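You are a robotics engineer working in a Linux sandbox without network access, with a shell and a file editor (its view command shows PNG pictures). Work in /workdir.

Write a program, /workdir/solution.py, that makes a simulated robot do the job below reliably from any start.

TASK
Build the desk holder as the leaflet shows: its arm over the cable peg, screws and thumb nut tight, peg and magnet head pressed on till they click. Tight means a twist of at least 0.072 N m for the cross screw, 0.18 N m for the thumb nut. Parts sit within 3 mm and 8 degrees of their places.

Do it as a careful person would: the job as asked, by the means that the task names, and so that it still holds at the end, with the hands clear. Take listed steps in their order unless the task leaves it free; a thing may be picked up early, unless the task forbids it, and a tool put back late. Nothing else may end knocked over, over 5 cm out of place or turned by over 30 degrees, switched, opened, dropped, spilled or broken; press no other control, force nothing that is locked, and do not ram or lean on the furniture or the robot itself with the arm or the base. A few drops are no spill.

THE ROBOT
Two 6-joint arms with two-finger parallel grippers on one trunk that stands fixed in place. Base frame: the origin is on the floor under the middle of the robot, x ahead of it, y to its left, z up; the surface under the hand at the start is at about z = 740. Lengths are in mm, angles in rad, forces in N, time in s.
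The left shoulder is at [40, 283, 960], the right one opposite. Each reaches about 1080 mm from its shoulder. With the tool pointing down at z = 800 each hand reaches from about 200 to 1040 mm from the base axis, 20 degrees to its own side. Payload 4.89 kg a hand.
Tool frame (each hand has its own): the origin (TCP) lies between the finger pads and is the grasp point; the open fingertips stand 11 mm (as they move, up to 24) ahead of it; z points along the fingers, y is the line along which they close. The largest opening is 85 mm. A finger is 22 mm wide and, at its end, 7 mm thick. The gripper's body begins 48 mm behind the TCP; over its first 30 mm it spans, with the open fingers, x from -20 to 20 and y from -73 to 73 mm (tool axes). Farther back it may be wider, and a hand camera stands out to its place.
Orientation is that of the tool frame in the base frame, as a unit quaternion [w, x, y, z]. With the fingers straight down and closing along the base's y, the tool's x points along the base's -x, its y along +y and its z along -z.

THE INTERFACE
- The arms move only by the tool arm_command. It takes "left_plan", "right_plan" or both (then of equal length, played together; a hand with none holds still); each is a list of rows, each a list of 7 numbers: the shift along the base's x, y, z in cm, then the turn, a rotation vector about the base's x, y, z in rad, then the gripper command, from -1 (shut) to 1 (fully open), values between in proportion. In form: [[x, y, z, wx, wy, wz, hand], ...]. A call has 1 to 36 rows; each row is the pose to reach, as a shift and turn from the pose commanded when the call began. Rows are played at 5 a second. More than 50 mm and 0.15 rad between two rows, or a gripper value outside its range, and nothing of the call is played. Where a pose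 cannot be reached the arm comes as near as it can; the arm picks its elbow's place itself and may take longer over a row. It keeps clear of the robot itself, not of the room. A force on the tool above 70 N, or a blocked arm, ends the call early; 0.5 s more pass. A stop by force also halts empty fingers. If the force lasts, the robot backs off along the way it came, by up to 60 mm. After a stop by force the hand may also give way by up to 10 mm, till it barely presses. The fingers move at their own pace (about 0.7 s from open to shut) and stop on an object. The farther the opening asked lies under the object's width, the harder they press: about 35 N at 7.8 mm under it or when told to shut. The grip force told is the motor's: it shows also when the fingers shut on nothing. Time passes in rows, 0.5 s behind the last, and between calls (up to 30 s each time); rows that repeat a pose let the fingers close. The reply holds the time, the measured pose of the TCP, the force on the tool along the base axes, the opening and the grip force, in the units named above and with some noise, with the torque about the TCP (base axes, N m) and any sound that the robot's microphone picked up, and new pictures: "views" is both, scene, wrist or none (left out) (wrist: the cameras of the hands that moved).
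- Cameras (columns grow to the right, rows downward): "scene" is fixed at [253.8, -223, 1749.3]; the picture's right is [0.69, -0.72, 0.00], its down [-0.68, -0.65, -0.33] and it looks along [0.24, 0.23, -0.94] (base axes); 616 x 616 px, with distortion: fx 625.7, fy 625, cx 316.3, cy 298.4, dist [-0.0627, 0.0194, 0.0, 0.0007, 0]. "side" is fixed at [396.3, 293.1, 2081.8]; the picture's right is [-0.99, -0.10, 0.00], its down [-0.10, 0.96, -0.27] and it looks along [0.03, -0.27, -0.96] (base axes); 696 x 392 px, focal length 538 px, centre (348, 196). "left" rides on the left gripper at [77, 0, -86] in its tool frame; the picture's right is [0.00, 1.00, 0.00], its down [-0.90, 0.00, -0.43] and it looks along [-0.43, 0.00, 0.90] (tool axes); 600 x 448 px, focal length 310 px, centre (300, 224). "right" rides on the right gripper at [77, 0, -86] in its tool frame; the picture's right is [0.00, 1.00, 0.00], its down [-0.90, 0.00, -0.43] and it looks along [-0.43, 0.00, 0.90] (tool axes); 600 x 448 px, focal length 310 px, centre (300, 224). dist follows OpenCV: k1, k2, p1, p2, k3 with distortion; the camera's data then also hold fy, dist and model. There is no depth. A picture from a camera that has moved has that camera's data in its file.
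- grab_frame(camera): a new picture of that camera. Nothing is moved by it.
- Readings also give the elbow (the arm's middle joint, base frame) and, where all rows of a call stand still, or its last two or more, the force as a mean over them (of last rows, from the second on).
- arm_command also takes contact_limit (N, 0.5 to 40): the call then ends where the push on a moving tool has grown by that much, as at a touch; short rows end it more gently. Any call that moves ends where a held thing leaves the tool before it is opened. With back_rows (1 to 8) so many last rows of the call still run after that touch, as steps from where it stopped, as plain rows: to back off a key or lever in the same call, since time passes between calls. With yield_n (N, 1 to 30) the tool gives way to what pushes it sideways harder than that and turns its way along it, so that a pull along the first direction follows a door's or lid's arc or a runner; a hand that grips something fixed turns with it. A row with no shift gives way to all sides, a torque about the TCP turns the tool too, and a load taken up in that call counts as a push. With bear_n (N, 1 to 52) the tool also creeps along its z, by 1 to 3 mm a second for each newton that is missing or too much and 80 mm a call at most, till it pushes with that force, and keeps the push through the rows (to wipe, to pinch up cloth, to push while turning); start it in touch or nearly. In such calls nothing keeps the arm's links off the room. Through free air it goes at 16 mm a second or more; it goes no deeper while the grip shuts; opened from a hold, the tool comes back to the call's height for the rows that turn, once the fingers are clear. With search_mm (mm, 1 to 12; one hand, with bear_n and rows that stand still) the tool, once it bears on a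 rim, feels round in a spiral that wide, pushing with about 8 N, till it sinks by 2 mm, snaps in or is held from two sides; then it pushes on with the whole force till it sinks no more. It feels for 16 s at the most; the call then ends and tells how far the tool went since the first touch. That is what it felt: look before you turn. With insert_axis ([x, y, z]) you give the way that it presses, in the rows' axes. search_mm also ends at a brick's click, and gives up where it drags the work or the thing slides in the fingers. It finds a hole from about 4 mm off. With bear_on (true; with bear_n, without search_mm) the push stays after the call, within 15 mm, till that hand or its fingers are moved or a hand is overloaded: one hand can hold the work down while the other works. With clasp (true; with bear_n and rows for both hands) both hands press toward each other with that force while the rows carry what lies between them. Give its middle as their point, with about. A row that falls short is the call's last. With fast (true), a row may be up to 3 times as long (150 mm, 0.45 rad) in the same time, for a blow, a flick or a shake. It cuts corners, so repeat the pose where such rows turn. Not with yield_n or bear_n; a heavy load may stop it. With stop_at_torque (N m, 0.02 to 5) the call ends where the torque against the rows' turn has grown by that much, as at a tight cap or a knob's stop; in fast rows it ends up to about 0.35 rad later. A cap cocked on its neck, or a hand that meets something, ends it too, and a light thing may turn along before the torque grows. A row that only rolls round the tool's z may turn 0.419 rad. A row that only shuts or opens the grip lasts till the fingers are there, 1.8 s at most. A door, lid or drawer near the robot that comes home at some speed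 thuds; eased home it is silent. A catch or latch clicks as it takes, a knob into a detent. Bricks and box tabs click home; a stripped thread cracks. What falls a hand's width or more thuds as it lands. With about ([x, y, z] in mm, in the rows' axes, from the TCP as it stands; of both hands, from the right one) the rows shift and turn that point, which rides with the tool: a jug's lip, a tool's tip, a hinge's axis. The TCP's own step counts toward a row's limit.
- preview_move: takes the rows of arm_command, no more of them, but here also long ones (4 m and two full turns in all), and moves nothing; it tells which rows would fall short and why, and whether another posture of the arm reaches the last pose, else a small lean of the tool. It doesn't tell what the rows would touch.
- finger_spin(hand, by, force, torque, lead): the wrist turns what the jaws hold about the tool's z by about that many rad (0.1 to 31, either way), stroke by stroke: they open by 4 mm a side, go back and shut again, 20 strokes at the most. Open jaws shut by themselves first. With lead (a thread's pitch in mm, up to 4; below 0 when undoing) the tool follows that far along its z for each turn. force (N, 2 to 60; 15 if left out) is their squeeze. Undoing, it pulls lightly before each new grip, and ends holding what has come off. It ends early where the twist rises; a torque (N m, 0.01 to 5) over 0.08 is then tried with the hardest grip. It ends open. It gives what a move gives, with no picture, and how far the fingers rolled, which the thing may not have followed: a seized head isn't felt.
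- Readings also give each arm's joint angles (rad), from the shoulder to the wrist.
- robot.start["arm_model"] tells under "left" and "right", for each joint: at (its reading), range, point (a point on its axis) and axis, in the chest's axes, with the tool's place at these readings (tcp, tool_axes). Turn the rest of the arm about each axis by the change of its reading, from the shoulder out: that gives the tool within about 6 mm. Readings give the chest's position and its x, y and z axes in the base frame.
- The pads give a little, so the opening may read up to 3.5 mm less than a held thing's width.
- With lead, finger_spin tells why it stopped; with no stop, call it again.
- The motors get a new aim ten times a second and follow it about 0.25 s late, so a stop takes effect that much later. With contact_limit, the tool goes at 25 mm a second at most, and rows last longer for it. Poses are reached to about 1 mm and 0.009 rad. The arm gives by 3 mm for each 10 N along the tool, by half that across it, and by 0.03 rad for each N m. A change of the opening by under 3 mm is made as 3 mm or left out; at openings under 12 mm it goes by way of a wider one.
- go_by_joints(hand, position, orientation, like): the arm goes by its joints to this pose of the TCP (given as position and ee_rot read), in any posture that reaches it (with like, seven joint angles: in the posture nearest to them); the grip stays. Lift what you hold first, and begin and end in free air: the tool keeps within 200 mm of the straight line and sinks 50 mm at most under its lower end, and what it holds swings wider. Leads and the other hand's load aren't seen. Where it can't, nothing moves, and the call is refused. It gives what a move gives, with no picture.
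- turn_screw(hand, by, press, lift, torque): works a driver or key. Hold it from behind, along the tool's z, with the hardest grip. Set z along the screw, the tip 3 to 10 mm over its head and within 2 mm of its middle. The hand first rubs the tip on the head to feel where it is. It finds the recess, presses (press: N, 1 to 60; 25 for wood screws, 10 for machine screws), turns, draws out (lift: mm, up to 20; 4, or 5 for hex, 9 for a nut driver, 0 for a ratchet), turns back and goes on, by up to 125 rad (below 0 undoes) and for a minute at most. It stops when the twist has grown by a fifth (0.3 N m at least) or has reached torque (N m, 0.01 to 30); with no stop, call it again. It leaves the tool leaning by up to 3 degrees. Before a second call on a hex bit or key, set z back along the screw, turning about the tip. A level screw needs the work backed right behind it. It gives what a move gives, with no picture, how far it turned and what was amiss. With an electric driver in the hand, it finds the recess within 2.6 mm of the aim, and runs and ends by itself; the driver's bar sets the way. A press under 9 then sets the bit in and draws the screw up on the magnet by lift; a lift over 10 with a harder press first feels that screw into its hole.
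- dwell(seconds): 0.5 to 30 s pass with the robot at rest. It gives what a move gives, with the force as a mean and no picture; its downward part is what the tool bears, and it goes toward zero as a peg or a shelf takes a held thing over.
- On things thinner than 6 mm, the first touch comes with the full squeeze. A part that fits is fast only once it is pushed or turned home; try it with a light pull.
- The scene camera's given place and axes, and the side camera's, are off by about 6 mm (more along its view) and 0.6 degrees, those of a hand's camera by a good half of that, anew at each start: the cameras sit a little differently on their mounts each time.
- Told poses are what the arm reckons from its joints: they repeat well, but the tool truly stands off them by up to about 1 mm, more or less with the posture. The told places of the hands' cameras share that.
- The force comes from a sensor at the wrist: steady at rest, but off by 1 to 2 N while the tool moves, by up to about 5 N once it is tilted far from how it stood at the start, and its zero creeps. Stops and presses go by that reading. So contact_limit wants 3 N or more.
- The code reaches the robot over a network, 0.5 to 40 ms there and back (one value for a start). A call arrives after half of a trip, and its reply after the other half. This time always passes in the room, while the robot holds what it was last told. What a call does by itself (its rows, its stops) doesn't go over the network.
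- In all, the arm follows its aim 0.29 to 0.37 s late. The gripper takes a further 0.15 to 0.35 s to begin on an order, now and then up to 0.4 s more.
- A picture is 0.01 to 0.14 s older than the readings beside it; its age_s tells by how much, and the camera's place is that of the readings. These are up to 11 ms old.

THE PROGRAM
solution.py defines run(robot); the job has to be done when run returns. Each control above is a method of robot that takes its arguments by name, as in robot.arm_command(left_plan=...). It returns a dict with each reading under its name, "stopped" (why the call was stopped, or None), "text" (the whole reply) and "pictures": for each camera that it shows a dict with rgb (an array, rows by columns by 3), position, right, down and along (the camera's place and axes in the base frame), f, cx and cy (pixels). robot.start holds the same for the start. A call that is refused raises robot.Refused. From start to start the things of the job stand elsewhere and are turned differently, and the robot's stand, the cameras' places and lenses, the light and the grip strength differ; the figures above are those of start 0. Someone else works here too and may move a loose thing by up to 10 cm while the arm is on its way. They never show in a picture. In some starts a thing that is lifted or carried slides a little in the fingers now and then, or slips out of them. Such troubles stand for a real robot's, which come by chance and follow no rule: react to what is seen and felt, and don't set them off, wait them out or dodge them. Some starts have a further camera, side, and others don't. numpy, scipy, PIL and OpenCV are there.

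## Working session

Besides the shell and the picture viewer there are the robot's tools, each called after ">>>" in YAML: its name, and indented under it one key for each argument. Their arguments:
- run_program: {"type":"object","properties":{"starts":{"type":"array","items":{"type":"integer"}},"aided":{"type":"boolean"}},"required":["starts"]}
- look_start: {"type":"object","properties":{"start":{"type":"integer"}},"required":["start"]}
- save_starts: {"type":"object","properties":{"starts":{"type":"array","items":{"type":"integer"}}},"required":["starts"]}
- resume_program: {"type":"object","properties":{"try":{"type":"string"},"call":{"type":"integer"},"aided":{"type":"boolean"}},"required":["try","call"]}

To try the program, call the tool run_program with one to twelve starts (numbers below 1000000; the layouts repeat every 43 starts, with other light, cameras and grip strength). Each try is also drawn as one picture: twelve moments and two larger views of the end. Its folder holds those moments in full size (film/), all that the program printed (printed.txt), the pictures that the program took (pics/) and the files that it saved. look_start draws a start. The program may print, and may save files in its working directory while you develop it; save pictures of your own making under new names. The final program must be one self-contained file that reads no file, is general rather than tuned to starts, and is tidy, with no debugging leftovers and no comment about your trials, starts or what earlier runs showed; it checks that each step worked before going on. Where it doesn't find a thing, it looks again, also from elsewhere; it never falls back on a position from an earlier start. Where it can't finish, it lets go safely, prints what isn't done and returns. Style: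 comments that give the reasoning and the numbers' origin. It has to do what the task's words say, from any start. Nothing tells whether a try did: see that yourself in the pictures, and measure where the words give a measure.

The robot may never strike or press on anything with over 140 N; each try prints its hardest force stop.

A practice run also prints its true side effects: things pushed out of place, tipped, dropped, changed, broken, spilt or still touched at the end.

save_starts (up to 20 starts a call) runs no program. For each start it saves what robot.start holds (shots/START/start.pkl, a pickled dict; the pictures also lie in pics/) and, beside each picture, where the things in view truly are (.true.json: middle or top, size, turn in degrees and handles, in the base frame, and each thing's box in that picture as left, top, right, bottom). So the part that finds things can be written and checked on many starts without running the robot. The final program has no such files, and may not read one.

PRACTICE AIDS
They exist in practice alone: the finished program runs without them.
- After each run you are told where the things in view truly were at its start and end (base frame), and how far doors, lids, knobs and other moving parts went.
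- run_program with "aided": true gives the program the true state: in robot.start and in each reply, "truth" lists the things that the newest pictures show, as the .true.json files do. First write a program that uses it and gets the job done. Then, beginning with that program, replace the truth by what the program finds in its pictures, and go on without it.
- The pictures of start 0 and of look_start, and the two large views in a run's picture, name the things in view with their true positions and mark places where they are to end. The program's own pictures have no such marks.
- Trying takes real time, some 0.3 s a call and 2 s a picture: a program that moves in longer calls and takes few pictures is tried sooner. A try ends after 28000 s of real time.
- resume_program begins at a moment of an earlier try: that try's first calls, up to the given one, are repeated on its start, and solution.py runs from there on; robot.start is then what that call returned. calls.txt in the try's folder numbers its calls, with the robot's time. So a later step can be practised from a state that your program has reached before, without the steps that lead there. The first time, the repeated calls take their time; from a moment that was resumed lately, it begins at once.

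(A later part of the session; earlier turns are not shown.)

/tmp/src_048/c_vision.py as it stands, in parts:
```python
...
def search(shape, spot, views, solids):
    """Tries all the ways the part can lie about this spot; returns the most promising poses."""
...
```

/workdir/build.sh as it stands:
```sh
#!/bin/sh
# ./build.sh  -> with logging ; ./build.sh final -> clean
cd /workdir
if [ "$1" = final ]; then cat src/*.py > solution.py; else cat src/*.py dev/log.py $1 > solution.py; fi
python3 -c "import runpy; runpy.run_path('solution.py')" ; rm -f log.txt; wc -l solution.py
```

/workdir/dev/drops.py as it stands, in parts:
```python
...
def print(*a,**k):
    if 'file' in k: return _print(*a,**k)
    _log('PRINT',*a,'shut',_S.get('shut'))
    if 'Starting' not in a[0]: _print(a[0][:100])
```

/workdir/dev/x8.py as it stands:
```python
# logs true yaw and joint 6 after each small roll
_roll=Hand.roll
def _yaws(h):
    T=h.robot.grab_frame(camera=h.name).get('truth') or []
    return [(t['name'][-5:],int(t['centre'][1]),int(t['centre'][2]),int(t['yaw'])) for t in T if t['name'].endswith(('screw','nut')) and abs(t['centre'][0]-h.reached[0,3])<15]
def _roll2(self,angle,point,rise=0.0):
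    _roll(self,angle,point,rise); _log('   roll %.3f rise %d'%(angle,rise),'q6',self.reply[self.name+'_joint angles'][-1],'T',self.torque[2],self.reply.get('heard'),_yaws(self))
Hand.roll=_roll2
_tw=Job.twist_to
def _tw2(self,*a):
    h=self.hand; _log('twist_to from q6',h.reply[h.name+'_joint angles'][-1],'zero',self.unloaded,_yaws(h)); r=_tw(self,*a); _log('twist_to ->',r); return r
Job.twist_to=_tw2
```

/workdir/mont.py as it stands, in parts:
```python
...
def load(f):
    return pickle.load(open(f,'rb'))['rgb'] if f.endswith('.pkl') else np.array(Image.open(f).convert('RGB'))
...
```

View /workdir/v/drv_053.png

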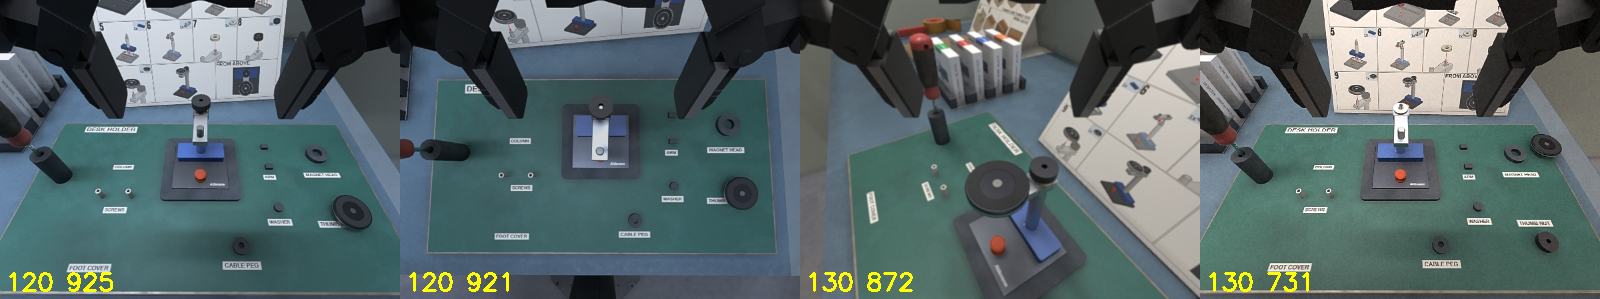

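```bash
cd /workdir && cmp solution.py dev/clean_053.py && echo same; grep -n -i -E "truth|open\(|pickle|imwrite|debug|\brun [0-9]|start [0-9]|trial|earlier|TODO" solution.py; python3 -m pyflakes solution.py 2>&1 | head; grep -n "print(" solution.py; grep -h -E '#|"""' src/c_vision.py src/e_bench.py | sed 's/^.*#/#/; s/^ *//' | cut -c1-125
```

```text
same
python3.13: No module named pyflakes
1577:                print(f"Starting over with {name}: {reason}")
2018:                print(f"The {part.name} holds {min(before, twist):.2f} N m.")
2062:        print("The desk holder is built.")
2064:        print(f"Stopped at {steps[0][0]}: {reason}.  Not done: {', '.join(name for name, _ in steps)}.")
# ---------------------------------------------------------------- pictures
# Typical log(R/G) and log(B/G) of the materials.
"""A picture of a hand camera, with the means to compare it with the shapes."""
# told from a pixel's corner
# The root evens out the grain between dark and bright places.
# how much an edge counts at each pixel
"""Works out where the picture was taken, by the camera's present calibration."""
"""The image's values at a two-dimensional array of pixels."""
"""For each pixel the chance that it has this colour.  The mat serves as the grey card."""
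"""A copy in which the edges of known things count half, so that a stray part stands out."""
# print and the gleam on round things have edges all over; the rings are matt
"""Contrast across an edge with this normal, in units of the grain; nothing if it runs another way."""
"""For each of eight directions, how near each pixel is to an edge of that direction (0 to 1)."""
"""The shape's visible edge samples: points, pixels, normals and lengths in the picture."""
"""For each sample the offset, along its normal, of the best edge within reach, and its quality."""
"""A hand camera's calibration: its error on the mount, and the pallet's pose as this arm reckons it.
"""
"""Matches the green of the mat, with its holes, in a view from high up.  Tells whether it is there."""
"""Adds the labels in this view to the calibration; returns their number."""
"""Where the label's middle seems to lie on the mat, or None if it isn't seen whole."""
# blur makes a label longer by as much as it makes it wider
# farther out it may be a larger thing, cut off
# What is known beforehand: the mount to some mm, the bench's height to a mm, and that it is level.
# ---------------------------------------------------------------- finding things in pictures
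# of the visible outline that lies on edges in the pictures
# for comparing fits in the same pictures
# of the visible outline, in pixels
# the share among the edges that run one way, for the way in which it is least
"""Moves the shape from the guess till its outline lies on the edges in the views; the solids may hide it.
"""
# all; by direction
# A quarter of any outline meets some edge by chance.
"""The height of whatever a part could lie on at these places."""
"""The likeliest places for a part: patches of its colour that the known things don't account for.
"""
# the grey floor shows through the bench's clear edge strip
# Streaks longer than the part are edges of the bench, the pallet or the leaflet.
"""Tries all the ways the part can lie about this spot; returns the most promising poses."""
# a screw is too small for its outline to tell its heading well
"""The best of these guesses that has the part's colour and neither floats nor sinks into anything."""
# not merely strung along a straight edge of the bench
"""The fit of the part lying on its support in the rest that is near this pose; None if there is no such rest."""
# With less freedom it meets fewer edges by chance, and it is the likelier pose.
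"""The best fit of a part that lies about this spot in any way, or None."""
# the outline may have caught on the wrong edges
"""How well the shape's outline meets the view's edges, for each of these shifts of the pose."""
# the sides of bare metal mirror the mat, so only what faces up counts
"""The share that shows of a tube's mouth which a screw with this pose would hide.  The two look alike."""
"""How far along the tool's x the driver's tip truly is from this point, or None if it doesn't show.
"""
"""The leaflet as a solid, from its lower edge: the first wide white band behind the pallet.  Or None."""
# 105 steps are its width
# ---------------------------------------------------------------- what is where, and how to get at it
# the part that it goes in or on
# its pose there, in the host's frame
# how far above the seat it first meets the host
# the most that the tool may lean while putting it there, in degrees
# how far above the seat it stays till it is pressed or screwed down
# how far above the seat it is let go, as the fingers have no more room
# its rest on the pallet, for the parts that have one
# how deep it stands in that rest, for the parts that can't stand by themselves
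# where it was last seen or left; None if that isn't known
# poses worth a look when it is missing
# poses at which it could not be gripped
"""Whether it is thought to be at this place or straight above it."""
# of the part, spun about its own axis if it is round
# the tool in the part's frame
# where the part goes
# to its seat, not just to a place where it can be gripped better
# since the part was gripped
"""Keeps track of the things, looks for them, and moves the hands among them."""
# the one at work; the other one is parked
# anywhere in there, till it is seen
# the part in the hand, and its pose in the tool frame
"""All that stands on the bench.  A missing part might be in its rest after all."""
"""The views with the edges muted of all that is known apart from this part."""
# ------------------------------------------------------------ moving
"""How much more than their due gap the fingertips, and the rest of hand and wrist, keep from the solids."""
# fewer solids are near each, which is faster
"""Whether the hand can come straight down to this pose."""
"""Goes up, across and down, no higher than needed, so that a part that slips doesn't fall far."""
# Near its ends the way may be as narrow as the ends themselves are.
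"""Takes the empty hand to the target and to this opening.  On the way the jaws have the narrower one."""
"""Ways from over the start to over the target, the lowest first."""
# Till the column is fitted it may have been moved, so the empty hand stays over its height.
# a load climbs on a ramp; dropped from high at the edge, it might be lost
"""Where the robot's own body bars the straight way, the hand goes by the pallet's middle and turns there."""
"""Puts this hand to work if it can come down to this pose from so far above."""
"""The cost of choosing this hand and pose: strain, a change of hands, a long turn."""
# ------------------------------------------------------------ looking
"""Finds the pallet from high up, then all that lies on it."""
# 400 is over all that stands on the bench and keeps the wrist under the shelf.
"""The tool's pose for a picture of the point, which then shows 10 degrees above its middle.
"""
"""Shows the labels to the hand's camera from the front and from both sides."""
"""Takes a hand to the cheapest of these (cost, pose) that it has reach and this much spare room for."""
"""Takes a picture of the point, as nearly as room and reach allow from there and from one of the bearings."""
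"""Close pictures of the point from different sides."""
"""Looks over the whole bench for the leaflet and the parts that are missing."""
"""Up to three fits at the likeliest places in these views, best first.  A clear find ends the search."""
"""The poses at which the part may be, the likeliest first.  As they run out, it looks for more."""
"""Finds the part's pose from close by.  Returns the share of its outline that shows, or 0 if in doubt."""
# too small and shiny to be measured from there
# it has most likely rolled or been put somewhere near
"""The part's fit at about the place where it is thought to be, or None if it isn't there."""
# the driver leans in its bore, on its tip
# It may have come to rest anywhere on the way down to its seat; the driver, leaning in a screw's recess.
# A screw mirrors its surroundings and shows less of its outline.  Many vain tries at a place add doubt.
"""Makes sure that the loose parts about this one are still where they were."""
# ------------------------------------------------------------ planning a grip
"""The proper ways to hold the part, with the tool pointing more or less down: (cost, pose, hold, grip)."""
# The pads reach less far past the grip point when the tool leans, as their corners dip.
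# Seen end on, the driver's handle hides its shaft.
# A weight beside the line between the pads makes the part swivel in them.
"""Makeshift holds from above, across the part's middle as it lies.  It may turn in them."""
# A leaning tool stays higher, as its corners dip.
"""Each of these holds for each hand that reaches it, as (cost, plan)."""
# Where room is short, the fingers open less, or take the part nearer to one of their sides.
"""Places on the mat with room for the part and the hand, those near the part first."""
"""Poses (cost, pose) in which the part lies on the mat in this rest, turned any way that it has room for."""
"""Goals (cost, pose, final) at free places on the mat, in each of these (cost, rest)."""
"""Plans to take the part to its seat; else to stand it upright, or to turn it half of the way there."""
"""Plans to move the part, as it lies, to where there is more room."""
"""The best pair of a hold and a goal that a hand can carry out, or None."""
# hands, each with a pose that it can't get to; poses much like it aren't tried again
"""The pairs of a grip and a goal that have room at both ends, the cheapest first.
"""
"""The cost of little room around the grip on a part with this pose; inf where there is none."""
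# a tube is as wide as its screw
```

>>> run_program:
  starts: [132,133,136,138,139,144,147,150,151,154,156,158]

```text
start 132: the program ran to its end; ended at 2078 s after 1075 calls; force stops 0; side effects: none; picture: runs/054_start132/film.png
truly, at the start (base frame, mm): flanged column middle [409.0, 219.0, 815.0], turned 19.0 degrees; foot cover middle [640.0, 164.0, 759.0], turned 151.0 degrees; holder arm middle [610.0, -160.0, 773.0], turned -90.0 degrees; nylon washer middle [495.0, -160.0, 762.0], turned -90.0 degrees; cross screw middle [515.0, 140.0, 771.0], turned -90.0 degrees; cross screw middle [515.0, 90.0, 771.0], turned -90.0 degrees; thumb nut middle [435.0, 25.0, 759.0], turned 113.0 degrees; magnet head middle [574.0, -333.0, 761.0], turned -146.0 degrees; cable peg middle [624.0, -207.0, 764.0], turned -64.0 degrees; cross screwdriver middle [553.0, 229.0, 854.0], turned 81.0 degrees; green-sealed box middle [648.0, 435.0, 807.0], turned -90.0 degrees; weighted base middle [575.0, -30.0, 758.0], turned -90.0 degrees; desk holder pallet middle [535.0, -30.0, 781.0], turned -90.0 degrees; red-sealed box middle [706.0, 433.0, 807.0], turned -90.0 degrees; desk holder leaflet middle [838.0, 21.0, 873.0], turned -89.0 degrees; blue-sealed box middle [764.0, 435.0, 807.0], turned -90.0 degrees
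truly, at the end (base frame, mm): flanged column middle [600.0, -30.0, 824.0], turned -91.0 degrees; foot cover middle [600.0, -30.0, 768.0], turned 89.0 degrees; holder arm middle [574.0, -30.0, 879.0], turned -91.0 degrees; nylon washer middle [600.0, -31.0, 878.0], turned -92.0 degrees; cross screw middle [600.0, -59.0, 763.0], turned 1.0 degrees; thumb nut middle [600.0, -30.0, 887.0], turned 67.0 degrees; magnet head middle [548.0, -29.0, 892.0], turned -147.0 degrees; cable peg middle [547.0, -29.0, 766.0], turned 107.0 degrees; green-sealed box middle [648.0, 435.0, 807.0], turned -90.0 degrees
truly, parts that move: export carton back bottom flap turns from 90 (shut) to 0 (open) degrees: 0 at the start, 0 to 0 on the way, 0 at the end; export carton right bottom flap turns from 90 (shut) to 0 (open) degrees: -0 at the start, -0 to -0 on the way, -0 at the end
Starting over with pressing in the cable peg: stopped in row 6 (right hand): the held thing left the tool; the commanded pose is now the measured one
Starting over with pressing in the cable peg: stopped in row 16 (right hand): the held thing left the tool; the commanded pose is now the measured one
Starting over with tightening the screws: stopped in row 6 (right hand): the held thing left the tool; the commanded pose is now the measured one
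The screw holds 0.18 N m.
The screw holds 0.21 N m.
The thumb nut holds 0.34 N m.
The desk holder is built.

start 133: the program ran to its end; ended at 1676 s after 845 calls; force stops 0; side effects: none; picture: runs/054_start133/film.png
truly, at the start (base frame, mm): flanged column middle [668.0, 64.0, 815.0], turned 93.0 degrees; foot cover middle [377.0, -78.0, 759.0], turned -76.0 degrees; holder arm middle [610.0, -160.0, 773.0], turned -90.0 degrees; nylon washer middle [495.0, -160.0, 762.0], turned -90.0 degrees; cross screw middle [515.0, 140.0, 771.0], turned -90.0 degrees; cross screw middle [515.0, 90.0, 771.0], turned -90.0 degrees; thumb nut middle [380.0, 25.0, 759.0], turned 64.0 degrees; magnet head middle [467.0, -330.0, 761.0], turned 12.0 degrees; cable peg middle [631.0, -279.0, 764.0], turned -133.0 degrees; cross screwdriver middle [553.0, 228.0, 854.0], turned 81.0 degrees; green-sealed box middle [648.0, 435.0, 807.0], turned -90.0 degrees; desk holder leaflet middle [852.0, -68.0, 873.0], turned -90.0 degrees; red-sealed box middle [706.0, 433.0, 807.0], turned -90.0 degrees; weighted base middle [575.0, -30.0, 758.0], turned -90.0 degrees; desk holder pallet middle [535.0, -30.0, 781.0], turned -90.0 degrees; blue-sealed box middle [764.0, 435.0, 807.0], turned -90.0 degrees
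truly, at the end (base frame, mm): flanged column middle [600.0, -30.0, 824.0], turned 90.0 degrees; foot cover middle [599.0, -29.0, 768.0], turned -90.0 degrees; holder arm middle [574.0, -29.0, 879.0], turned -91.0 degrees; nylon washer middle [600.0, -30.0, 878.0], turned -90.0 degrees; cross screw middle [600.0, -59.0, 763.0], turned 2.0 degrees; cross screw middle [600.0, -1.0, 763.0], turned 51.0 degrees; thumb nut middle [600.0, -30.0, 887.0], turned 21.0 degrees; magnet head middle [548.0, -29.0, 892.0], turned 12.0 degrees; cable peg middle [547.0, -30.0, 766.0], turned -131.0 degrees; export carton back bottom flap middle [646.0, 685.0, 751.0], turned to 0.0 degrees (shut 90.0, open 0.0); green-sealed box middle [648.0, 435.0, 807.0], turned -90.0 degrees; export carton right bottom flap middle [650.0, 655.0, 744.0], turned to -0.0 degrees (shut 90.0, open 0.0)
truly, parts that move: export carton back bottom flap turns from 90 (shut) to 0 (open) degrees: 0 at the start, 0 to 0 on the way, 0 at the end; export carton right bottom flap turns from 90 (shut) to 0 (open) degrees: -0 at the start, -0 to -0 on the way, -0 at the end
The screw holds 0.19 N m.
The screw holds 0.19 N m.
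Starting over with screwing the thumb nut tight: stopped in row 6 (right hand): the held thing left the tool; the commanded pose is now the measured one
The thumb nut holds 0.32 N m.
The desk holder is built.

start 136: the program ran to its end; ended at 1690 s after 831 calls; force stops 0; side effects: none; picture: runs/054_start136/film.png
truly, at the start (base frame, mm): flanged column middle [744.0, -202.0, 815.0], turned 81.0 degrees; foot cover middle [458.0, -202.0, 759.0], turned -166.0 degrees; holder arm middle [660.0, -160.0, 773.0], turned -90.0 degrees; nylon washer middle [545.0, -160.0, 762.0], turned -90.0 degrees; cross screw middle [565.0, 140.0, 771.0], turned -90.0 degrees; cross screw middle [565.0, 90.0, 771.0], turned -90.0 degrees; thumb nut middle [446.0, -74.0, 759.0], turned -177.0 degrees; magnet head middle [631.0, -350.0, 756.0], turned -110.0 degrees; cable peg middle [508.0, -325.0, 764.0], turned -75.0 degrees; cross screwdriver middle [603.0, 229.0, 854.0], turned 81.0 degrees; weighted base middle [625.0, -30.0, 758.0], turned -90.0 degrees; desk holder pallet middle [585.0, -30.0, 781.0], turned -90.0 degrees; desk holder leaflet middle [908.0, 46.0, 873.0], turned -85.0 degrees; green-sealed box middle [698.0, 435.0, 807.0], turned -90.0 degrees
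truly, at the end (base frame, mm): flanged column middle [650.0, -30.0, 824.0], turned 89.0 degrees; foot cover middle [650.0, -30.0, 768.0], turned -91.0 degrees; holder arm middle [625.0, -29.0, 879.0], turned -92.0 degrees; nylon washer middle [650.0, -30.0, 878.0], turned -92.0 degrees; cross screw middle [650.0, -59.0, 763.0], turned -1.0 degrees; thumb nut middle [650.0, -30.0, 887.0], turned 135.0 degrees; magnet head middle [598.0, -28.0, 892.0], turned -104.0 degrees; cable peg middle [597.0, -29.0, 767.0], turned -69.0 degrees; export carton back bottom flap middle [696.0, 685.0, 751.0], turned to 0.0 degrees (shut 90.0, open 0.0); green-sealed box middle [698.0, 435.0, 807.0], turned -90.0 degrees
truly, parts that move: export carton back bottom flap turns from 90 (shut) to 0 (open) degrees: 0 at the start, 0 to 0 on the way, 0 at the end
Starting over with setting the first screw in: stopped in row 6 (right hand): the held thing left the tool; the commanded pose is now the measured one
The screw holds 0.19 N m.
The screw holds 0.23 N m.
The thumb nut holds 0.30 N m.
The desk holder is built.

start 138: the program ran to its end; ended at 1995 s after 984 calls; force stops 0; side effects: none; picture: runs/054_start138/film.png
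truly, at the start (base frame, mm): flanged column middle [539.0, 219.0, 815.0], turned -106.0 degrees; foot cover middle [286.0, 209.0, 759.0], turned 69.0 degrees; holder arm middle [460.0, -110.0, 773.0], turned -90.0 degrees; nylon washer middle [345.0, -110.0, 762.0], turned -90.0 degrees; cross screw middle [365.0, 190.0, 771.0], turned -90.0 degrees; cross screw middle [365.0, 140.0, 771.0], turned -90.0 degrees; thumb nut middle [329.0, -41.0, 759.0], turned -62.0 degrees; magnet head middle [281.0, -266.0, 761.0], turned -57.0 degrees; cable peg middle [588.0, -6.0, 752.0], turned -142.0 degrees; orange-sealed box middle [672.0, 483.0, 807.0], turned -90.0 degrees; blue-sealed box middle [614.0, 485.0, 807.0], turned -90.0 degrees; red-sealed box middle [556.0, 483.0, 807.0], turned -90.0 degrees; desk holder leaflet middle [698.0, -57.0, 873.0], turned -94.0 degrees; green-sealed box middle [498.0, 485.0, 807.0], turned -90.0 degrees; cross screwdriver middle [403.0, 278.0, 854.0], turned 81.0 degrees; ribbed foam stand middle [585.0, 485.0, 757.0], turned -90.0 degrees
truly, at the end (base frame, mm): flanged column middle [450.0, 20.0, 824.0], turned -91.0 degrees; foot cover middle [450.0, 20.0, 768.0], turned 89.0 degrees; holder arm middle [425.0, 20.0, 879.0], turned -92.0 degrees; nylon washer middle [451.0, 19.0, 878.0], turned -61.0 degrees; thumb nut middle [450.0, 20.0, 887.0], turned -111.0 degrees; magnet head middle [398.0, 21.0, 892.0], turned 31.0 degrees; cable peg middle [397.0, 20.0, 766.0], turned 76.0 degrees; green-sealed box middle [498.0, 485.0, 807.0], turned -90.0 degrees; red-sealed box middle [556.0, 483.0, 807.0], turned -90.0 degrees; export carton back bottom flap middle [496.0, 735.0, 751.0], turned to 0.0 degrees (shut 90.0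, open 0.0); export carton right bottom flap middle [500.0, 705.0, 744.0], turned to -0.0 degrees (shut 90.0, open 0.0); blue-sealed box middle [614.0, 485.0, 807.0], turned -90.0 degrees; export carton right wall middle [610.0, 705.0, 744.0], turned to 2.0 degrees (shut 90.0, open 0.0); export carton back wall middle [610.0, 735.0, 751.0], turned to 178.0 degrees (shut 90.0, open 0.0); orange-sealed box middle [672.0, 483.0, 807.0], turned -90.0 degrees; ribbed foam stand middle [585.0, 485.0, 757.0], turned -90.0 degrees
truly, parts that move: export carton back bottom flap turns from 90 (shut) to 0 (open) degrees: 0 at the start, 0 to 0 on the way, 0 at the end; export carton right bottom flap turns from 90 (shut) to 0 (open) degrees: -0 at the start, -0 to -0 on the way, -0 at the end; export carton right wall turns from 90 (shut) to 0 (open) degrees: 2 at the start, 2 to 2 on the way, 2 at the end; export carton back wall turns from 90 (shut) to 0 (open) degrees: 178 at the start, 178 to 178 on the way, 178 at the end
Starting over with pressing in the cable peg: the cable peg is no longer where it was
The screw holds 0.20 N m.
The screw holds 0.18 N m.
Starting over with setting the arm on: stopped in row 7 (right hand): the held thing left the tool; the commanded pose is now the measured one
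Starting over with setting the arm on: stopped in row 8 (left hand): the held thing left the tool; the commanded pose is now the measured one
The thumb nut holds 0.33 N m.
The desk holder is built.

start 139: the program ran to its end; ended at 1637 s after 776 calls; force stops 0; side effects: none; picture: runs/054_start139/film.png
truly, at the start (base frame, mm): flanged column middle [588.0, 226.0, 815.0], turned 82.0 degrees; foot cover middle [286.0, 190.0, 759.0], turned 124.0 degrees; holder arm middle [510.0, -60.0, 773.0], turned -90.0 degrees; nylon washer middle [395.0, -60.0, 762.0], turned -90.0 degrees; cross screw middle [415.0, 240.0, 771.0], turned -90.0 degrees; cross screw middle [415.0, 190.0, 771.0], turned -90.0 degrees; thumb nut middle [460.0, -248.0, 753.0], turned 54.0 degrees; magnet head middle [365.0, -6.0, 761.0], turned 1.0 degrees; cable peg middle [287.0, -70.0, 764.0], turned -130.0 degrees; cross screwdriver middle [453.0, 329.0, 854.0], turned 81.0 degrees; desk holder leaflet middle [740.0, 208.0, 873.0], turned -91.0 degrees; weighted base middle [475.0, 70.0, 758.0], turned -90.0 degrees; desk holder pallet middle [435.0, 70.0, 781.0], turned -90.0 degrees; green-sealed box middle [548.0, 535.0, 807.0], turned -90.0 degrees; red-sealed box middle [606.0, 533.0, 807.0], turned -90.0 degrees; blue-sealed box middle [664.0, 535.0, 807.0], turned -90.0 degrees
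truly, at the end (base frame, mm): flanged column middle [500.0, 70.0, 824.0], turned 89.0 degrees; foot cover middle [500.0, 70.0, 768.0], turned 90.0 degrees; holder arm middle [475.0, 70.0, 879.0], turned -91.0 degrees; nylon washer middle [500.0, 70.0, 878.0], turned -94.0 degrees; thumb nut middle [500.0, 70.0, 887.0], turned 91.0 degrees; magnet head middle [448.0, 71.0, 892.0], turned 1.0 degrees; cable peg middle [447.0, 70.0, 766.0], turned -125.0 degrees; green-sealed box middle [548.0, 535.0, 807.0], turned -90.0 degrees; red-sealed box middle [606.0, 533.0, 807.0], turned -90.0 degrees; blue-sealed box middle [664.0, 535.0, 807.0], turned -90.0 degrees; cross screwdriver middle [457.0, 329.0, 854.0], turned 129.0 degrees; export carton right bottom flap middle [550.0, 755.0, 744.0], turned to -0.0 degrees (shut 90.0, open 0.0); export carton back bottom flap middle [546.0, 785.0, 751.0], turned to 0.0 degrees (shut 90.0, open 0.0); ribbed foam stand middle [635.0, 535.0, 757.0], turned -90.0 degrees; orange-sealed box middle [722.0, 533.0, 807.0], turned -90.0 degrees; export carton back wall middle [660.0, 785.0, 751.0], turned to 178.0 degrees (shut 90.0, open 0.0)
truly, parts that move: export carton back bottom flap turns from 90 (shut) to 0 (open) degrees: 0 at the start, 0 to 0 on the way, 0 at the end; export carton right bottom flap turns from 90 (shut) to 0 (open) degrees: -0 at the start, -0 to -0 on the way, -0 at the end; export carton back wall turns from 90 (shut) to 0 (open) degrees: 178 at the start, 178 to 178 on the way, 178 at the end
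The screw holds 0.20 N m.
The screw holds 0.19 N m.
Starting over with tightening the screws: stopped in row 22 (left hand): the held thing left the tool; the commanded pose is now the measured one
The thumb nut holds 0.30 N m.
The desk holder is built.

start 144: the program ran to its end; ended at 2575 s after 1248 calls; force stops 0; side effects: none; picture: runs/054_start144/film.png
truly, at the start (base frame, mm): flanged column middle [644.0, 43.0, 815.0], turned -108.0 degrees; foot cover middle [441.0, 116.0, 759.0], turned 100.0 degrees; holder arm middle [610.0, -210.0, 773.0], turned -90.0 degrees; nylon washer middle [495.0, -210.0, 762.0], turned -90.0 degrees; cross screw middle [515.0, 90.0, 771.0], turned -90.0 degrees; cross screw middle [515.0, 40.0, 771.0], turned -90.0 degrees; thumb nut middle [393.0, -221.0, 759.0], turned 2.0 degrees; magnet head middle [564.0, -348.0, 761.0], turned -86.0 degrees; cable peg middle [656.0, -252.0, 764.0], turned -105.0 degrees; cross screwdriver middle [553.0, 178.0, 854.0], turned 81.0 degrees; green-sealed box middle [648.0, 385.0, 807.0], turned -90.0 degrees; weighted base middle [575.0, -80.0, 758.0], turned -90.0 degrees; red-sealed box middle [706.0, 383.0, 807.0], turned -90.0 degrees; desk holder pallet middle [535.0, -80.0, 781.0], turned -90.0 degrees; blue-sealed box middle [764.0, 385.0, 807.0], turned -90.0 degrees; ribbed foam stand middle [735.0, 385.0, 757.0], turned -90.0 degrees
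truly, at the end (base frame, mm): flanged column middle [600.0, -80.0, 824.0], turned -91.0 degrees; foot cover middle [600.0, -80.0, 768.0], turned 90.0 degrees; holder arm middle [575.0, -80.0, 879.0], turned -91.0 degrees; nylon washer middle [600.0, -80.0, 878.0], turned -101.0 degrees; thumb nut middle [600.0, -80.0, 887.0], turned -100.0 degrees; magnet head middle [548.0, -79.0, 892.0], turned -88.0 degrees; cable peg middle [547.0, -80.0, 766.0], turned -105.0 degrees; export carton back bottom flap middle [646.0, 635.0, 751.0], turned to 0.0 degrees (shut 90.0, open 0.0); green-sealed box middle [648.0, 385.0, 807.0], turned -90.0 degrees
truly, parts that move: export carton back bottom flap turns from 90 (shut) to 0 (open) degrees: 0 at the start, 0 to 0 on the way, 0 at the end; export carton right bottom flap turns from 90 (shut) to 0 (open) degrees: -0 at the start, -0 to -0 on the way, -0 at the end
The screw holds 0.20 N m.
The screw holds 0.19 N m.
Starting over with screwing the thumb nut tight: the thumb nut is not tight on the washer
Starting over with screwing the thumb nut tight: the thumb nut has already caught in its seat
Starting over with screwing the thumb nut tight: the thumb nut has already caught in its seat
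Starting over with screwing the thumb nut tight: the thumb nut has already caught in its seat
The thumb nut holds 0.34 N m.
The desk holder is built.

start 147: the program ran to its end; ended at 1645 s after 793 calls; force stops 0; side effects: none; picture: runs/054_start147/film.png
truly, at the start (base frame, mm): flanged column middle [403.0, 68.0, 815.0], turned 92.0 degrees; foot cover middle [431.0, 213.0, 759.0], turned -105.0 degrees; holder arm middle [610.0, -110.0, 773.0], turned -90.0 degrees; nylon washer middle [495.0, -110.0, 762.0], turned -90.0 degrees; cross screw middle [515.0, 190.0, 771.0], turned -90.0 degrees; cross screw middle [515.0, 140.0, 771.0], turned -90.0 degrees; thumb nut middle [687.0, -85.0, 759.0], turned 134.0 degrees; magnet head middle [542.0, -296.0, 759.0], turned 47.0 degrees; cable peg middle [384.0, -136.0, 764.0], turned 39.0 degrees; cross screwdriver middle [553.0, 278.0, 854.0], turned 81.0 degrees; red-sealed box middle [706.0, 483.0, 807.0], turned -90.0 degrees; green-sealed box middle [648.0, 485.0, 807.0], turned -90.0 degrees; blue-sealed box middle [764.0, 485.0, 807.0], turned -90.0 degrees; orange-sealed box middle [822.0, 483.0, 807.0], turned -90.0 degrees; ribbed foam stand middle [735.0, 485.0, 757.0], turned -90.0 degrees; desk holder leaflet middle [865.0, 11.0, 873.0], turned -95.0 degrees
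truly, at the end (base frame, mm): flanged column middle [600.0, 20.0, 824.0], turned 89.0 degrees; foot cover middle [600.0, 19.0, 768.0], turned -90.0 degrees; holder arm middle [574.0, 20.0, 879.0], turned -91.0 degrees; nylon washer middle [600.0, 19.0, 878.0], turned -91.0 degrees; thumb nut middle [600.0, 20.0, 887.0], turned 84.0 degrees; magnet head middle [548.0, 21.0, 892.0], turned 106.0 degrees; cable peg middle [547.0, 20.0, 766.0], turned 39.0 degrees; green-sealed box middle [648.0, 485.0, 807.0], turned -90.0 degrees; export carton back bottom flap middle [646.0, 735.0, 751.0], turned to 0.0 degrees (shut 90.0, open 0.0); export carton right bottom flap middle [650.0, 705.0, 744.0], turned to -0.0 degrees (shut 90.0, open 0.0); red-sealed box middle [706.0, 483.0, 807.0], turned -90.0 degrees
truly, parts that move: export carton back bottom flap turns from 90 (shut) to 0 (open) degrees: 0 at the start, 0 to 0 on the way, 0 at the end; export carton right bottom flap turns from 90 (shut) to 0 (open) degrees: -0 at the start, -0 to -0 on the way, -0 at the end
The screw holds 0.18 N m.
The screw holds 0.20 N m.
The thumb nut holds 0.30 N m.
The desk holder is built.

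start 150: the program ran to its end; ended at 1665 s after 824 calls; force stops 0; side effects: none; picture: runs/054_start150/film.png
truly, at the start (base frame, mm): flanged column middle [633.0, -70.0, 815.0], turned 95.0 degrees; foot cover middle [358.0, 89.0, 759.0], turned -4.0 degrees; holder arm middle [560.0, -160.0, 773.0], turned -90.0 degrees; nylon washer middle [445.0, -160.0, 762.0], turned -90.0 degrees; cross screw middle [465.0, 140.0, 771.0], turned -90.0 degrees; cross screw middle [465.0, 90.0, 771.0], turned -90.0 degrees; thumb nut middle [475.0, -350.0, 750.0], turned 161.0 degrees; magnet head middle [341.0, -239.0, 761.0], turned 65.0 degrees; cable peg middle [411.0, -12.0, 764.0], turned -3.0 degrees; cross screwdriver middle [503.0, 229.0, 854.0], turned 81.0 degrees; weighted base middle [525.0, -30.0, 758.0], turned -90.0 degrees; desk holder pallet middle [485.0, -30.0, 781.0], turned -90.0 degrees; green-sealed box middle [598.0, 435.0, 807.0], turned -90.0 degrees; red-sealed box middle [656.0, 433.0, 807.0], turned -90.0 degrees; blue-sealed box middle [714.0, 435.0, 807.0], turned -90.0 degrees; desk holder leaflet middle [795.0, -92.0, 873.0], turned -90.0 degrees
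truly, at the end (base frame, mm): flanged column middle [550.0, -29.0, 824.0], turned 90.0 degrees; foot cover middle [550.0, -29.0, 768.0], turned 90.0 degrees; holder arm middle [524.0, -29.0, 879.0], turned -91.0 degrees; nylon washer middle [550.0, -30.0, 878.0], turned -100.0 degrees; thumb nut middle [550.0, -29.0, 887.0], turned 155.0 degrees; magnet head middle [498.0, -28.0, 892.0], turned 118.0 degrees; cable peg middle [497.0, -29.0, 767.0], turned -4.0 degrees; export carton back bottom flap middle [596.0, 685.0, 751.0], turned to 0.0 degrees (shut 90.0, open 0.0); green-sealed box middle [598.0, 435.0, 807.0], turned -90.0 degrees; red-sealed box middle [656.0, 433.0, 807.0], turned -90.0 degrees
truly, parts that move: export carton back bottom flap turns from 90 (shut) to 0 (open) degrees: 0 at the start, 0 to 0 on the way, 0 at the end; export carton right bottom flap turns from 90 (shut) to 0 (open) degrees: -0 at the start, -0 to -0 on the way, -0 at the end
The screw holds 0.22 N m.
The screw holds 0.19 N m.
Starting over with tightening the screws: stopped in row 23 (right hand): the held thing left the tool; the commanded pose is now the measured one
Starting over with sliding the foot cover on: the foot cover has shifted in the fingers
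The thumb nut holds 0.31 N m.
The desk holder is built.

start 151: the program ran to its end; ended at 1696 s after 830 calls; force stops 0; side effects: none; picture: runs/054_start151/film.png
truly, at the start (base frame, mm): flanged column middle [414.0, 334.0, 815.0], turned 83.0 degrees; foot cover middle [337.0, 328.0, 759.0], turned -131.0 degrees; holder arm middle [560.0, -10.0, 773.0], turned -90.0 degrees; nylon washer middle [445.0, -10.0, 762.0], turned -90.0 degrees; cross screw middle [465.0, 290.0, 771.0], turned -90.0 degrees; cross screw middle [465.0, 240.0, 771.0], turned -90.0 degrees; thumb nut middle [430.0, 107.0, 759.0], turned -12.0 degrees; magnet head middle [610.0, -128.0, 761.0], turned 132.0 degrees; cable peg middle [691.0, -56.0, 752.0], turned -40.0 degrees; cross screwdriver middle [503.0, 378.0, 854.0], turned 81.0 degrees; green-sealed box middle [598.0, 585.0, 807.0], turned -90.0 degrees; red-sealed box middle [656.0, 583.0, 807.0], turned -90.0 degrees; blue-sealed box middle [714.0, 585.0, 807.0], turned -90.0 degrees; ribbed foam stand middle [685.0, 585.0, 757.0], turned -90.0 degrees; orange-sealed box middle [772.0, 583.0, 807.0], turned -90.0 degrees; weighted base middle [525.0, 120.0, 758.0], turned -90.0 degrees
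truly, at the end (base frame, mm): flanged column middle [550.0, 120.0, 824.0], turned 89.0 degrees; foot cover middle [550.0, 120.0, 768.0], turned 89.0 degrees; holder arm middle [525.0, 120.0, 879.0], turned -91.0 degrees; nylon washer middle [550.0, 120.0, 878.0], turned -83.0 degrees; thumb nut middle [550.0, 120.0, 887.0], turned -53.0 degrees; magnet head middle [498.0, 121.0, 892.0], turned 130.0 degrees; cable peg middle [497.0, 120.0, 766.0], turned -38.0 degrees; green-sealed box middle [598.0, 585.0, 807.0], turned -90.0 degrees; cross screwdriver middle [506.0, 377.0, 854.0], turned 104.0 degrees; red-sealed box middle [656.0, 583.0, 807.0], turned -90.0 degrees; blue-sealed box middle [714.0, 585.0, 807.0], turned -90.0 degrees; ribbed foam stand middle [685.0, 585.0, 757.0], turned -90.0 degrees; export carton right bottom flap middle [600.0, 805.0, 744.0], turned to -0.0 degrees (shut 90.0, open 0.0); export carton back bottom flap middle [596.0, 835.0, 751.0], turned to 0.0 degrees (shut 90.0, open 0.0)
truly, parts that move: export carton right bottom flap turns from 90 (shut) to 0 (open) degrees: -0 at the start, -0 to -0 on the way, -0 at the end; export carton back bottom flap turns from 90 (shut) to 0 (open) degrees: 0 at the start, 0 to 0 on the way, 0 at the end
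The screw holds 0.20 N m.
The screw holds 0.20 N m.
The thumb nut holds 0.32 N m.
The desk holder is built.

start 154: the program ran to its end; ended at 1711 s after 857 calls; force stops 0; side effects: none; picture: runs/054_start154/film.png
truly, at the start (base frame, mm): flanged column middle [529.0, 245.0, 815.0], turned -29.0 degrees; foot cover middle [350.0, 247.0, 759.0], turned 108.0 degrees; holder arm middle [510.0, -110.0, 773.0], turned -90.0 degrees; nylon washer middle [395.0, -110.0, 762.0], turned -90.0 degrees; cross screw middle [415.0, 190.0, 771.0], turned -90.0 degrees; cross screw middle [415.0, 140.0, 771.0], turned -90.0 degrees; thumb nut middle [607.0, -35.0, 753.0], turned -89.0 degrees; magnet head middle [581.0, -260.0, 761.0], turned 2.0 degrees; cable peg middle [382.0, 39.0, 764.0], turned -45.0 degrees; red-sealed box middle [606.0, 483.0, 807.0], turned -90.0 degrees; blue-sealed box middle [664.0, 485.0, 807.0], turned -90.0 degrees; green-sealed box middle [548.0, 485.0, 807.0], turned -90.0 degrees; weighted base middle [475.0, 20.0, 758.0], turned -90.0 degrees; cross screwdriver middle [453.0, 278.0, 854.0], turned 81.0 degrees; orange-sealed box middle [722.0, 483.0, 807.0], turned -90.0 degrees; desk holder pallet middle [435.0, 20.0, 781.0], turned -90.0 degrees
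truly, at the end (base frame, mm): flanged column middle [500.0, 21.0, 824.0], turned -90.0 degrees; foot cover middle [499.0, 21.0, 768.0], turned 90.0 degrees; holder arm middle [474.0, 21.0, 879.0], turned -91.0 degrees; nylon washer middle [500.0, 21.0, 878.0], turned -91.0 degrees; thumb nut middle [500.0, 21.0, 887.0], turned -130.0 degrees; magnet head middle [448.0, 22.0, 892.0], turned -3.0 degrees; cable peg middle [447.0, 20.0, 766.0], turned -45.0 degrees; green-sealed box middle [548.0, 485.0, 807.0], turned -90.0 degrees; red-sealed box middle [606.0, 483.0, 807.0], turned -90.0 degrees; export carton back bottom flap middle [546.0, 735.0, 751.0], turned to 0.0 degrees (shut 90.0, open 0.0); export carton right bottom flap middle [550.0, 705.0, 744.0], turned to -0.0 degrees (shut 90.0, open 0.0); blue-sealed box middle [664.0, 485.0, 807.0], turned -90.0 degrees; export carton right wall middle [660.0, 705.0, 744.0], turned to 2.0 degrees (shut 90.0, open 0.0); export carton back wall middle [660.0, 735.0, 751.0], turned to 178.0 degrees (shut 90.0, open 0.0); ribbed foam stand middle [635.0, 485.0, 757.0], turned -90.0 degrees; orange-sealed box middle [722.0, 483.0, 807.0], turned -90.0 degrees
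truly, parts that move: export carton back bottom flap turns from 90 (shut) to 0 (open) degrees: 0 at the start, 0 to 0 on the way, 0 at the end; export carton right bottom flap turns from 90 (shut) to 0 (open) degrees: -0 at the start, -0 to -0 on the way, -0 at the end; export carton back wall turns from 90 (shut) to 0 (open) degrees: 178 at the start, 178 to 178 on the way, 178 at the end; export carton right wall turns from 90 (shut) to 0 (open) degrees: 2 at the start, 2 to 2 on the way, 2 at the end
The screw holds 0.20 N m.
The screw holds 0.18 N m.
The thumb nut holds 0.34 N m.
Starting over with pressing on the magnet head: the magnet head is no longer where it was
The desk holder is built.

start 156: the program ran to its end; ended at 1568 s after 792 calls; force stops 0; side effects: none; picture: runs/054_start156/film.png
truly, at the start (base frame, mm): flanged column middle [277.0, 99.0, 815.0], turned 28.0 degrees; foot cover middle [294.0, -92.0, 759.0], turned 56.0 degrees; holder arm middle [510.0, -210.0, 773.0], turned -90.0 degrees; nylon washer middle [395.0, -210.0, 762.0], turned -90.0 degrees; cross screw middle [415.0, 90.0, 771.0], turned -90.0 degrees; cross screw middle [415.0, 40.0, 771.0], turned -90.0 degrees; thumb nut middle [580.0, -138.0, 759.0], turned -56.0 degrees; magnet head middle [378.0, -399.0, 756.0], turned -9.0 degrees; cable peg middle [587.0, -88.0, 764.0], turned -24.0 degrees; cross screwdriver middle [453.0, 179.0, 854.0], turned 81.0 degrees; desk holder leaflet middle [733.0, -138.0, 873.0], turned -92.0 degrees; green-sealed box middle [548.0, 385.0, 807.0], turned -90.0 degrees; red-sealed box middle [606.0, 383.0, 807.0], turned -90.0 degrees; blue-sealed box middle [664.0, 385.0, 807.0], turned -90.0 degrees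; orange-sealed box middle [722.0, 383.0, 807.0], turned -90.0 degrees; ribbed foam stand middle [635.0, 385.0, 757.0], turned -90.0 degrees
truly, at the end (base frame, mm): flanged column middle [500.0, -80.0, 824.0], turned -91.0 degrees; foot cover middle [500.0, -80.0, 768.0], turned -90.0 degrees; holder arm middle [475.0, -80.0, 879.0], turned -91.0 degrees; nylon washer middle [500.0, -81.0, 878.0], turned -91.0 degrees; thumb nut middle [500.0, -80.0, 887.0], turned -114.0 degrees; magnet head middle [449.0, -79.0, 892.0], turned 40.0 degrees; cable peg middle [447.0, -80.0, 766.0], turned -20.0 degrees; green-sealed box middle [548.0, 385.0, 807.0], turned -90.0 degrees
truly, parts that move: export carton back bottom flap turns from 90 (shut) to 0 (open) degrees: 0 at the start, 0 to 0 on the way, 0 at the end; export carton right bottom flap turns from 90 (shut) to 0 (open) degrees: -0 at the start, -0 to -0 on the way, -0 at the end; export carton back wall turns from 90 (shut) to 0 (open) degrees: 178 at the start, 178 to 178 on the way, 178 at the end; export carton right wall turns from 90 (shut) to 0 (open) degrees: 2 at the start, 2 to 2 on the way, 2 at the end; export carton front bottom flap turns from 90 (shut) to 0 (open) degrees: 0 at the start, 0 to 0 on the way, 0 at the end
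The screw holds 0.20 N m.
The screw holds 0.21 N m.
The thumb nut holds 0.30 N m.
The desk holder is built.

start 158: the program ran to its end; ended at 1746 s after 868 calls; force stops 0; side effects: none; picture: runs/054_start158/film.png
truly, at the start (base frame, mm): flanged column middle [594.0, -175.0, 815.0], turned 85.0 degrees; foot cover middle [342.0, 85.0, 759.0], turned -80.0 degrees; holder arm middle [510.0, -160.0, 773.0], turned -90.0 degrees; nylon washer middle [395.0, -160.0, 762.0], turned -90.0 degrees; cross screw middle [415.0, 140.0, 771.0], turned -90.0 degrees; cross screw middle [415.0, 90.0, 771.0], turned -90.0 degrees; thumb nut middle [395.0, -313.0, 759.0], turned 33.0 degrees; magnet head middle [503.0, -296.0, 761.0], turned 91.0 degrees; cable peg middle [430.0, 45.0, 764.0], turned 156.0 degrees; cross screwdriver middle [453.0, 228.0, 854.0], turned 81.0 degrees; weighted base middle [475.0, -30.0, 758.0], turned -90.0 degrees; desk holder leaflet middle [769.0, 0.0, 873.0], turned -89.0 degrees; desk holder pallet middle [435.0, -30.0, 781.0], turned -90.0 degrees; green-sealed box middle [548.0, 435.0, 807.0], turned -90.0 degrees; red-sealed box middle [606.0, 433.0, 807.0], turned -90.0 degrees; blue-sealed box middle [664.0, 435.0, 807.0], turned -90.0 degrees
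truly, at the end (base frame, mm): flanged column middle [500.0, -30.0, 824.0], turned 89.0 degrees; foot cover middle [500.0, -30.0, 768.0], turned -90.0 degrees; holder arm middle [475.0, -30.0, 879.0], turned -91.0 degrees; nylon washer middle [501.0, -31.0, 878.0], turned -77.0 degrees; thumb nut middle [500.0, -30.0, 887.0], turned -7.0 degrees; magnet head middle [448.0, -29.0, 892.0], turned 72.0 degrees; cable peg middle [447.0, -30.0, 766.0], turned 142.0 degrees; export carton back bottom flap middle [546.0, 685.0, 751.0], turned to 0.0 degrees (shut 90.0, open 0.0); green-sealed box middle [548.0, 435.0, 807.0], turned -90.0 degrees; export carton right bottom flap middle [550.0, 655.0, 744.0], turned to -0.0 degrees (shut 90.0, open 0.0); red-sealed box middle [606.0, 433.0, 807.0], turned -90.0 degrees; export carton back wall middle [660.0, 685.0, 751.0], turned to 178.0 degrees (shut 90.0, open 0.0); blue-sealed box middle [664.0, 435.0, 807.0], turned -90.0 degrees
truly, parts that move: export carton back bottom flap turns from 90 (shut) to 0 (open) degrees: 0 at the start, 0 to 0 on the way, 0 at the end; export carton right bottom flap turns from 90 (shut) to 0 (open) degrees: -0 at the start, -0 to -0 on the way, -0 at the end; export carton back wall turns from 90 (shut) to 0 (open) degrees: 178 at the start, 178 to 178 on the way, 178 at the end
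Starting over with setting the first screw in: stopped in row 2 (right hand): the held thing left the tool; the commanded pose is now the measured one
Starting over with tightening the screws: the screwdriver has shifted in the fingers
The screw holds 0.19 N m.
The screw holds 0.20 N m.
The thumb nut holds 0.31 N m.
Starting over with pressing on the magnet head: the magnet head is no longer where it was
The desk holder is built.
```

```bash
cd /workdir; n=$(grep -n finger_spin runs/054_start144/calls.txt | head -1 | cut -d: -f1); tail -n +$((n-32)) runs/054_start144/calls.txt | awk '$4!="preview_move"{k=substr($4,1,1); if(k=="f"||k=="g") printf "[%s:%s %s] ", $1,int($2),k; else printf "%s", k}' | sed 's/addd/R/g' | cut -c1-3000
```

```text
[724:1347 g] a[728:1350 g] a[732:1353 g] aa[737:1358 g] dddaaaaaa[748:1385 g] dddaaaa[756:1461 f] [757:1526 f] [758:1562 f] dddaRRRRRRRRRRRRRRRRRR[835:1654 f] dddaRRRRRRRRRRRRRRRRRR[912:1756 f] dddaRRRRRRRRRRRRRRRRRRaaaa[995:1843 g] a[999:1846 g] a[1003:1849 g] a[1007:1852 g] aa[1013:1860 g] dddaaaa[1021:1881 f] aRaaaaaa[1035:1898 g] a[1039:1901 g] aa[1045:1908 g] dddaaaa[1053:1963 f] aRaaaaaa[1067:1981 g] a[1071:1984 g] aa[1077:1991 g] dddaaaa[1085:2015 f] aRaaaaaa[1099:2031 g] a[1103:2035 g] aa[1109:2042 g] dddaaaa[1117:2122 f] [1118:2187 f] [1119:2249 f] aRaaa[1129:2265 g] dddaaaa[1137:2339 f] [1138:2402 f] [1139:2440 f] dddaRRRRRRRRRRRaaaa[1194:2498 g] a[1198:2501 g] a[1202:2504 g] aa[1208:2512 g] aa[1214:2519 g] dddaaaaaa[1225:2543 g] dddaaaaaaaaaaa[1242:2566 g] a[1246:2570 g] a
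```

```bash
cd /workdir && python3 - <<'EOF'
import glob,json,re,cv2,numpy as np
fs=sorted(glob.glob('runs/054_start144/pics/*.json'),key=lambda s:int(re.search(r'pics/(\d+)',s)[1]))
G=[l.split()[0] for l in open('runs/054_start144/calls.txt') if 'grab' in l]
fs=fs[-len(G):]; out=[]
for g,f in zip(G,fs):
    if int(g)>=737 and int(g)<=1198:
        c=json.load(open(f)); print(g,f.split('/')[-1],np.round(c['position']),np.round(c['along'],2))
        if int(g) in (737,748,995,1013,1129,1194):
            im=cv2.imread(f[:-5]+'.png')[::-1,::-1][60:330,165:435].copy(); cv2.putText(im,g,(5,260),0,0.7,(0,255,255),2); out.append(im)
cv2.imwrite('v/nut144.png',np.hstack(out))
EOF
grep -h -E "finger_sp" runs/052_start45/log.txt | cut -c1-220
```

```text
737 786_left.json [ 320. -200.  890.] [ 0.41 -0.11 -0.9 ]
748 798_left.json [ 526.  -59. 1016.] [ 0.41 -0.11 -0.9 ]
995 1049_left.json [ 504.  -23. 1044.] [ 0.62 -0.36 -0.7 ]
999 1053_left.json [ 652.    5. 1028.] [-0.36 -0.62 -0.7 ]
1003 1058_left.json [ 601.   65. 1088.] [-0.   -0.72 -0.69]
1007 1062_left.json [ 501.  -79. 1023.] [ 0.72 -0.   -0.7 ]
1013 1068_left.json [ 520.  -77. 1017.] [ 0.45 -0.01 -0.89]
1035 1090_left.json [ 455.  -78. 1089.] [ 0.72 -0.01 -0.7 ]
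1039 1094_left.json [ 603.   19. 1023.] [ 0.   -0.72 -0.69]
1045 1100_left.json [ 6.000e+02 -1.000e+00  1.017e+03] [ 0.01 -0.45 -0.89]
1067 1123_left.json [ 601.   65. 1089.] [-0.   -0.72 -0.69]
1071 1127_left.json [ 501.  -79. 1025.] [ 0.72 -0.   -0.69]
1077 1133_left.json [ 524.  -59. 1017.] [ 0.44 -0.12 -0.89]
1099 1155_left.json [ 456.  -77. 1089.] [ 0.72 -0.01 -0.7 ]
1103 1159_left.json [ 603.   18. 1024.] [ 0.   -0.72 -0.69]
1109 1165_left.json [ 587.   -3. 1018.] [ 0.09 -0.44 -0.89]
1129 1187_left.json [ 582.   -6. 1015.] [ 0.11 -0.42 -0.9 ]
1194 1253_left.json [ 602.   31. 1043.] [ 0.   -0.72 -0.69]
1198 1257_left.json [ 500.  -79. 1027.] [ 0.72 -0.01 -0.7 ]
 1621    #881 finger_sp {} p [550.2, -29.9, 912.4] F [-1.3, 0.8, 0.2] T 0.0 w 38.9 ['fingers rolled: 18.85', 'strokes: 7']
 1688    #882 finger_sp {} p [549.7, -30.8, 911.1] F [-1.2, 0.6, 0.5] T -0.02 w 38.9 ['fingers rolled: 15.708', 'strokes: 6']
 1724    #883 finger_sp {} p [549.9, -30.5, 910.4] F [-0.7, 1.0, 0.9] T -0.01 w 38.9 ['fingers rolled: 3.159', 'strokes: 4', 'stopped: the twist at the wrist rose to the torque asked for']
 1783    #939 finger_sp {} p [550.0, -30.6, 910.2] F [-0.5, 0.5, 0.8] T -0.02 w 39.2 ['fingers rolled: 0.0', 'strokes: 2', 'stopped: the twist at the wrist rose to the torque asked for']
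```

View /workdir/v/nut144.png

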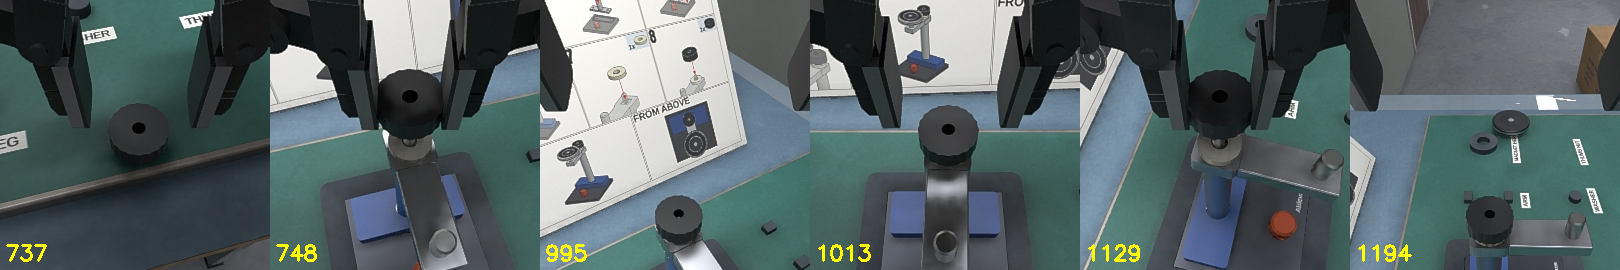

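```bash
cd /workdir && ./build.sh dev/x8.py
```

```text
2180 solution.py
```

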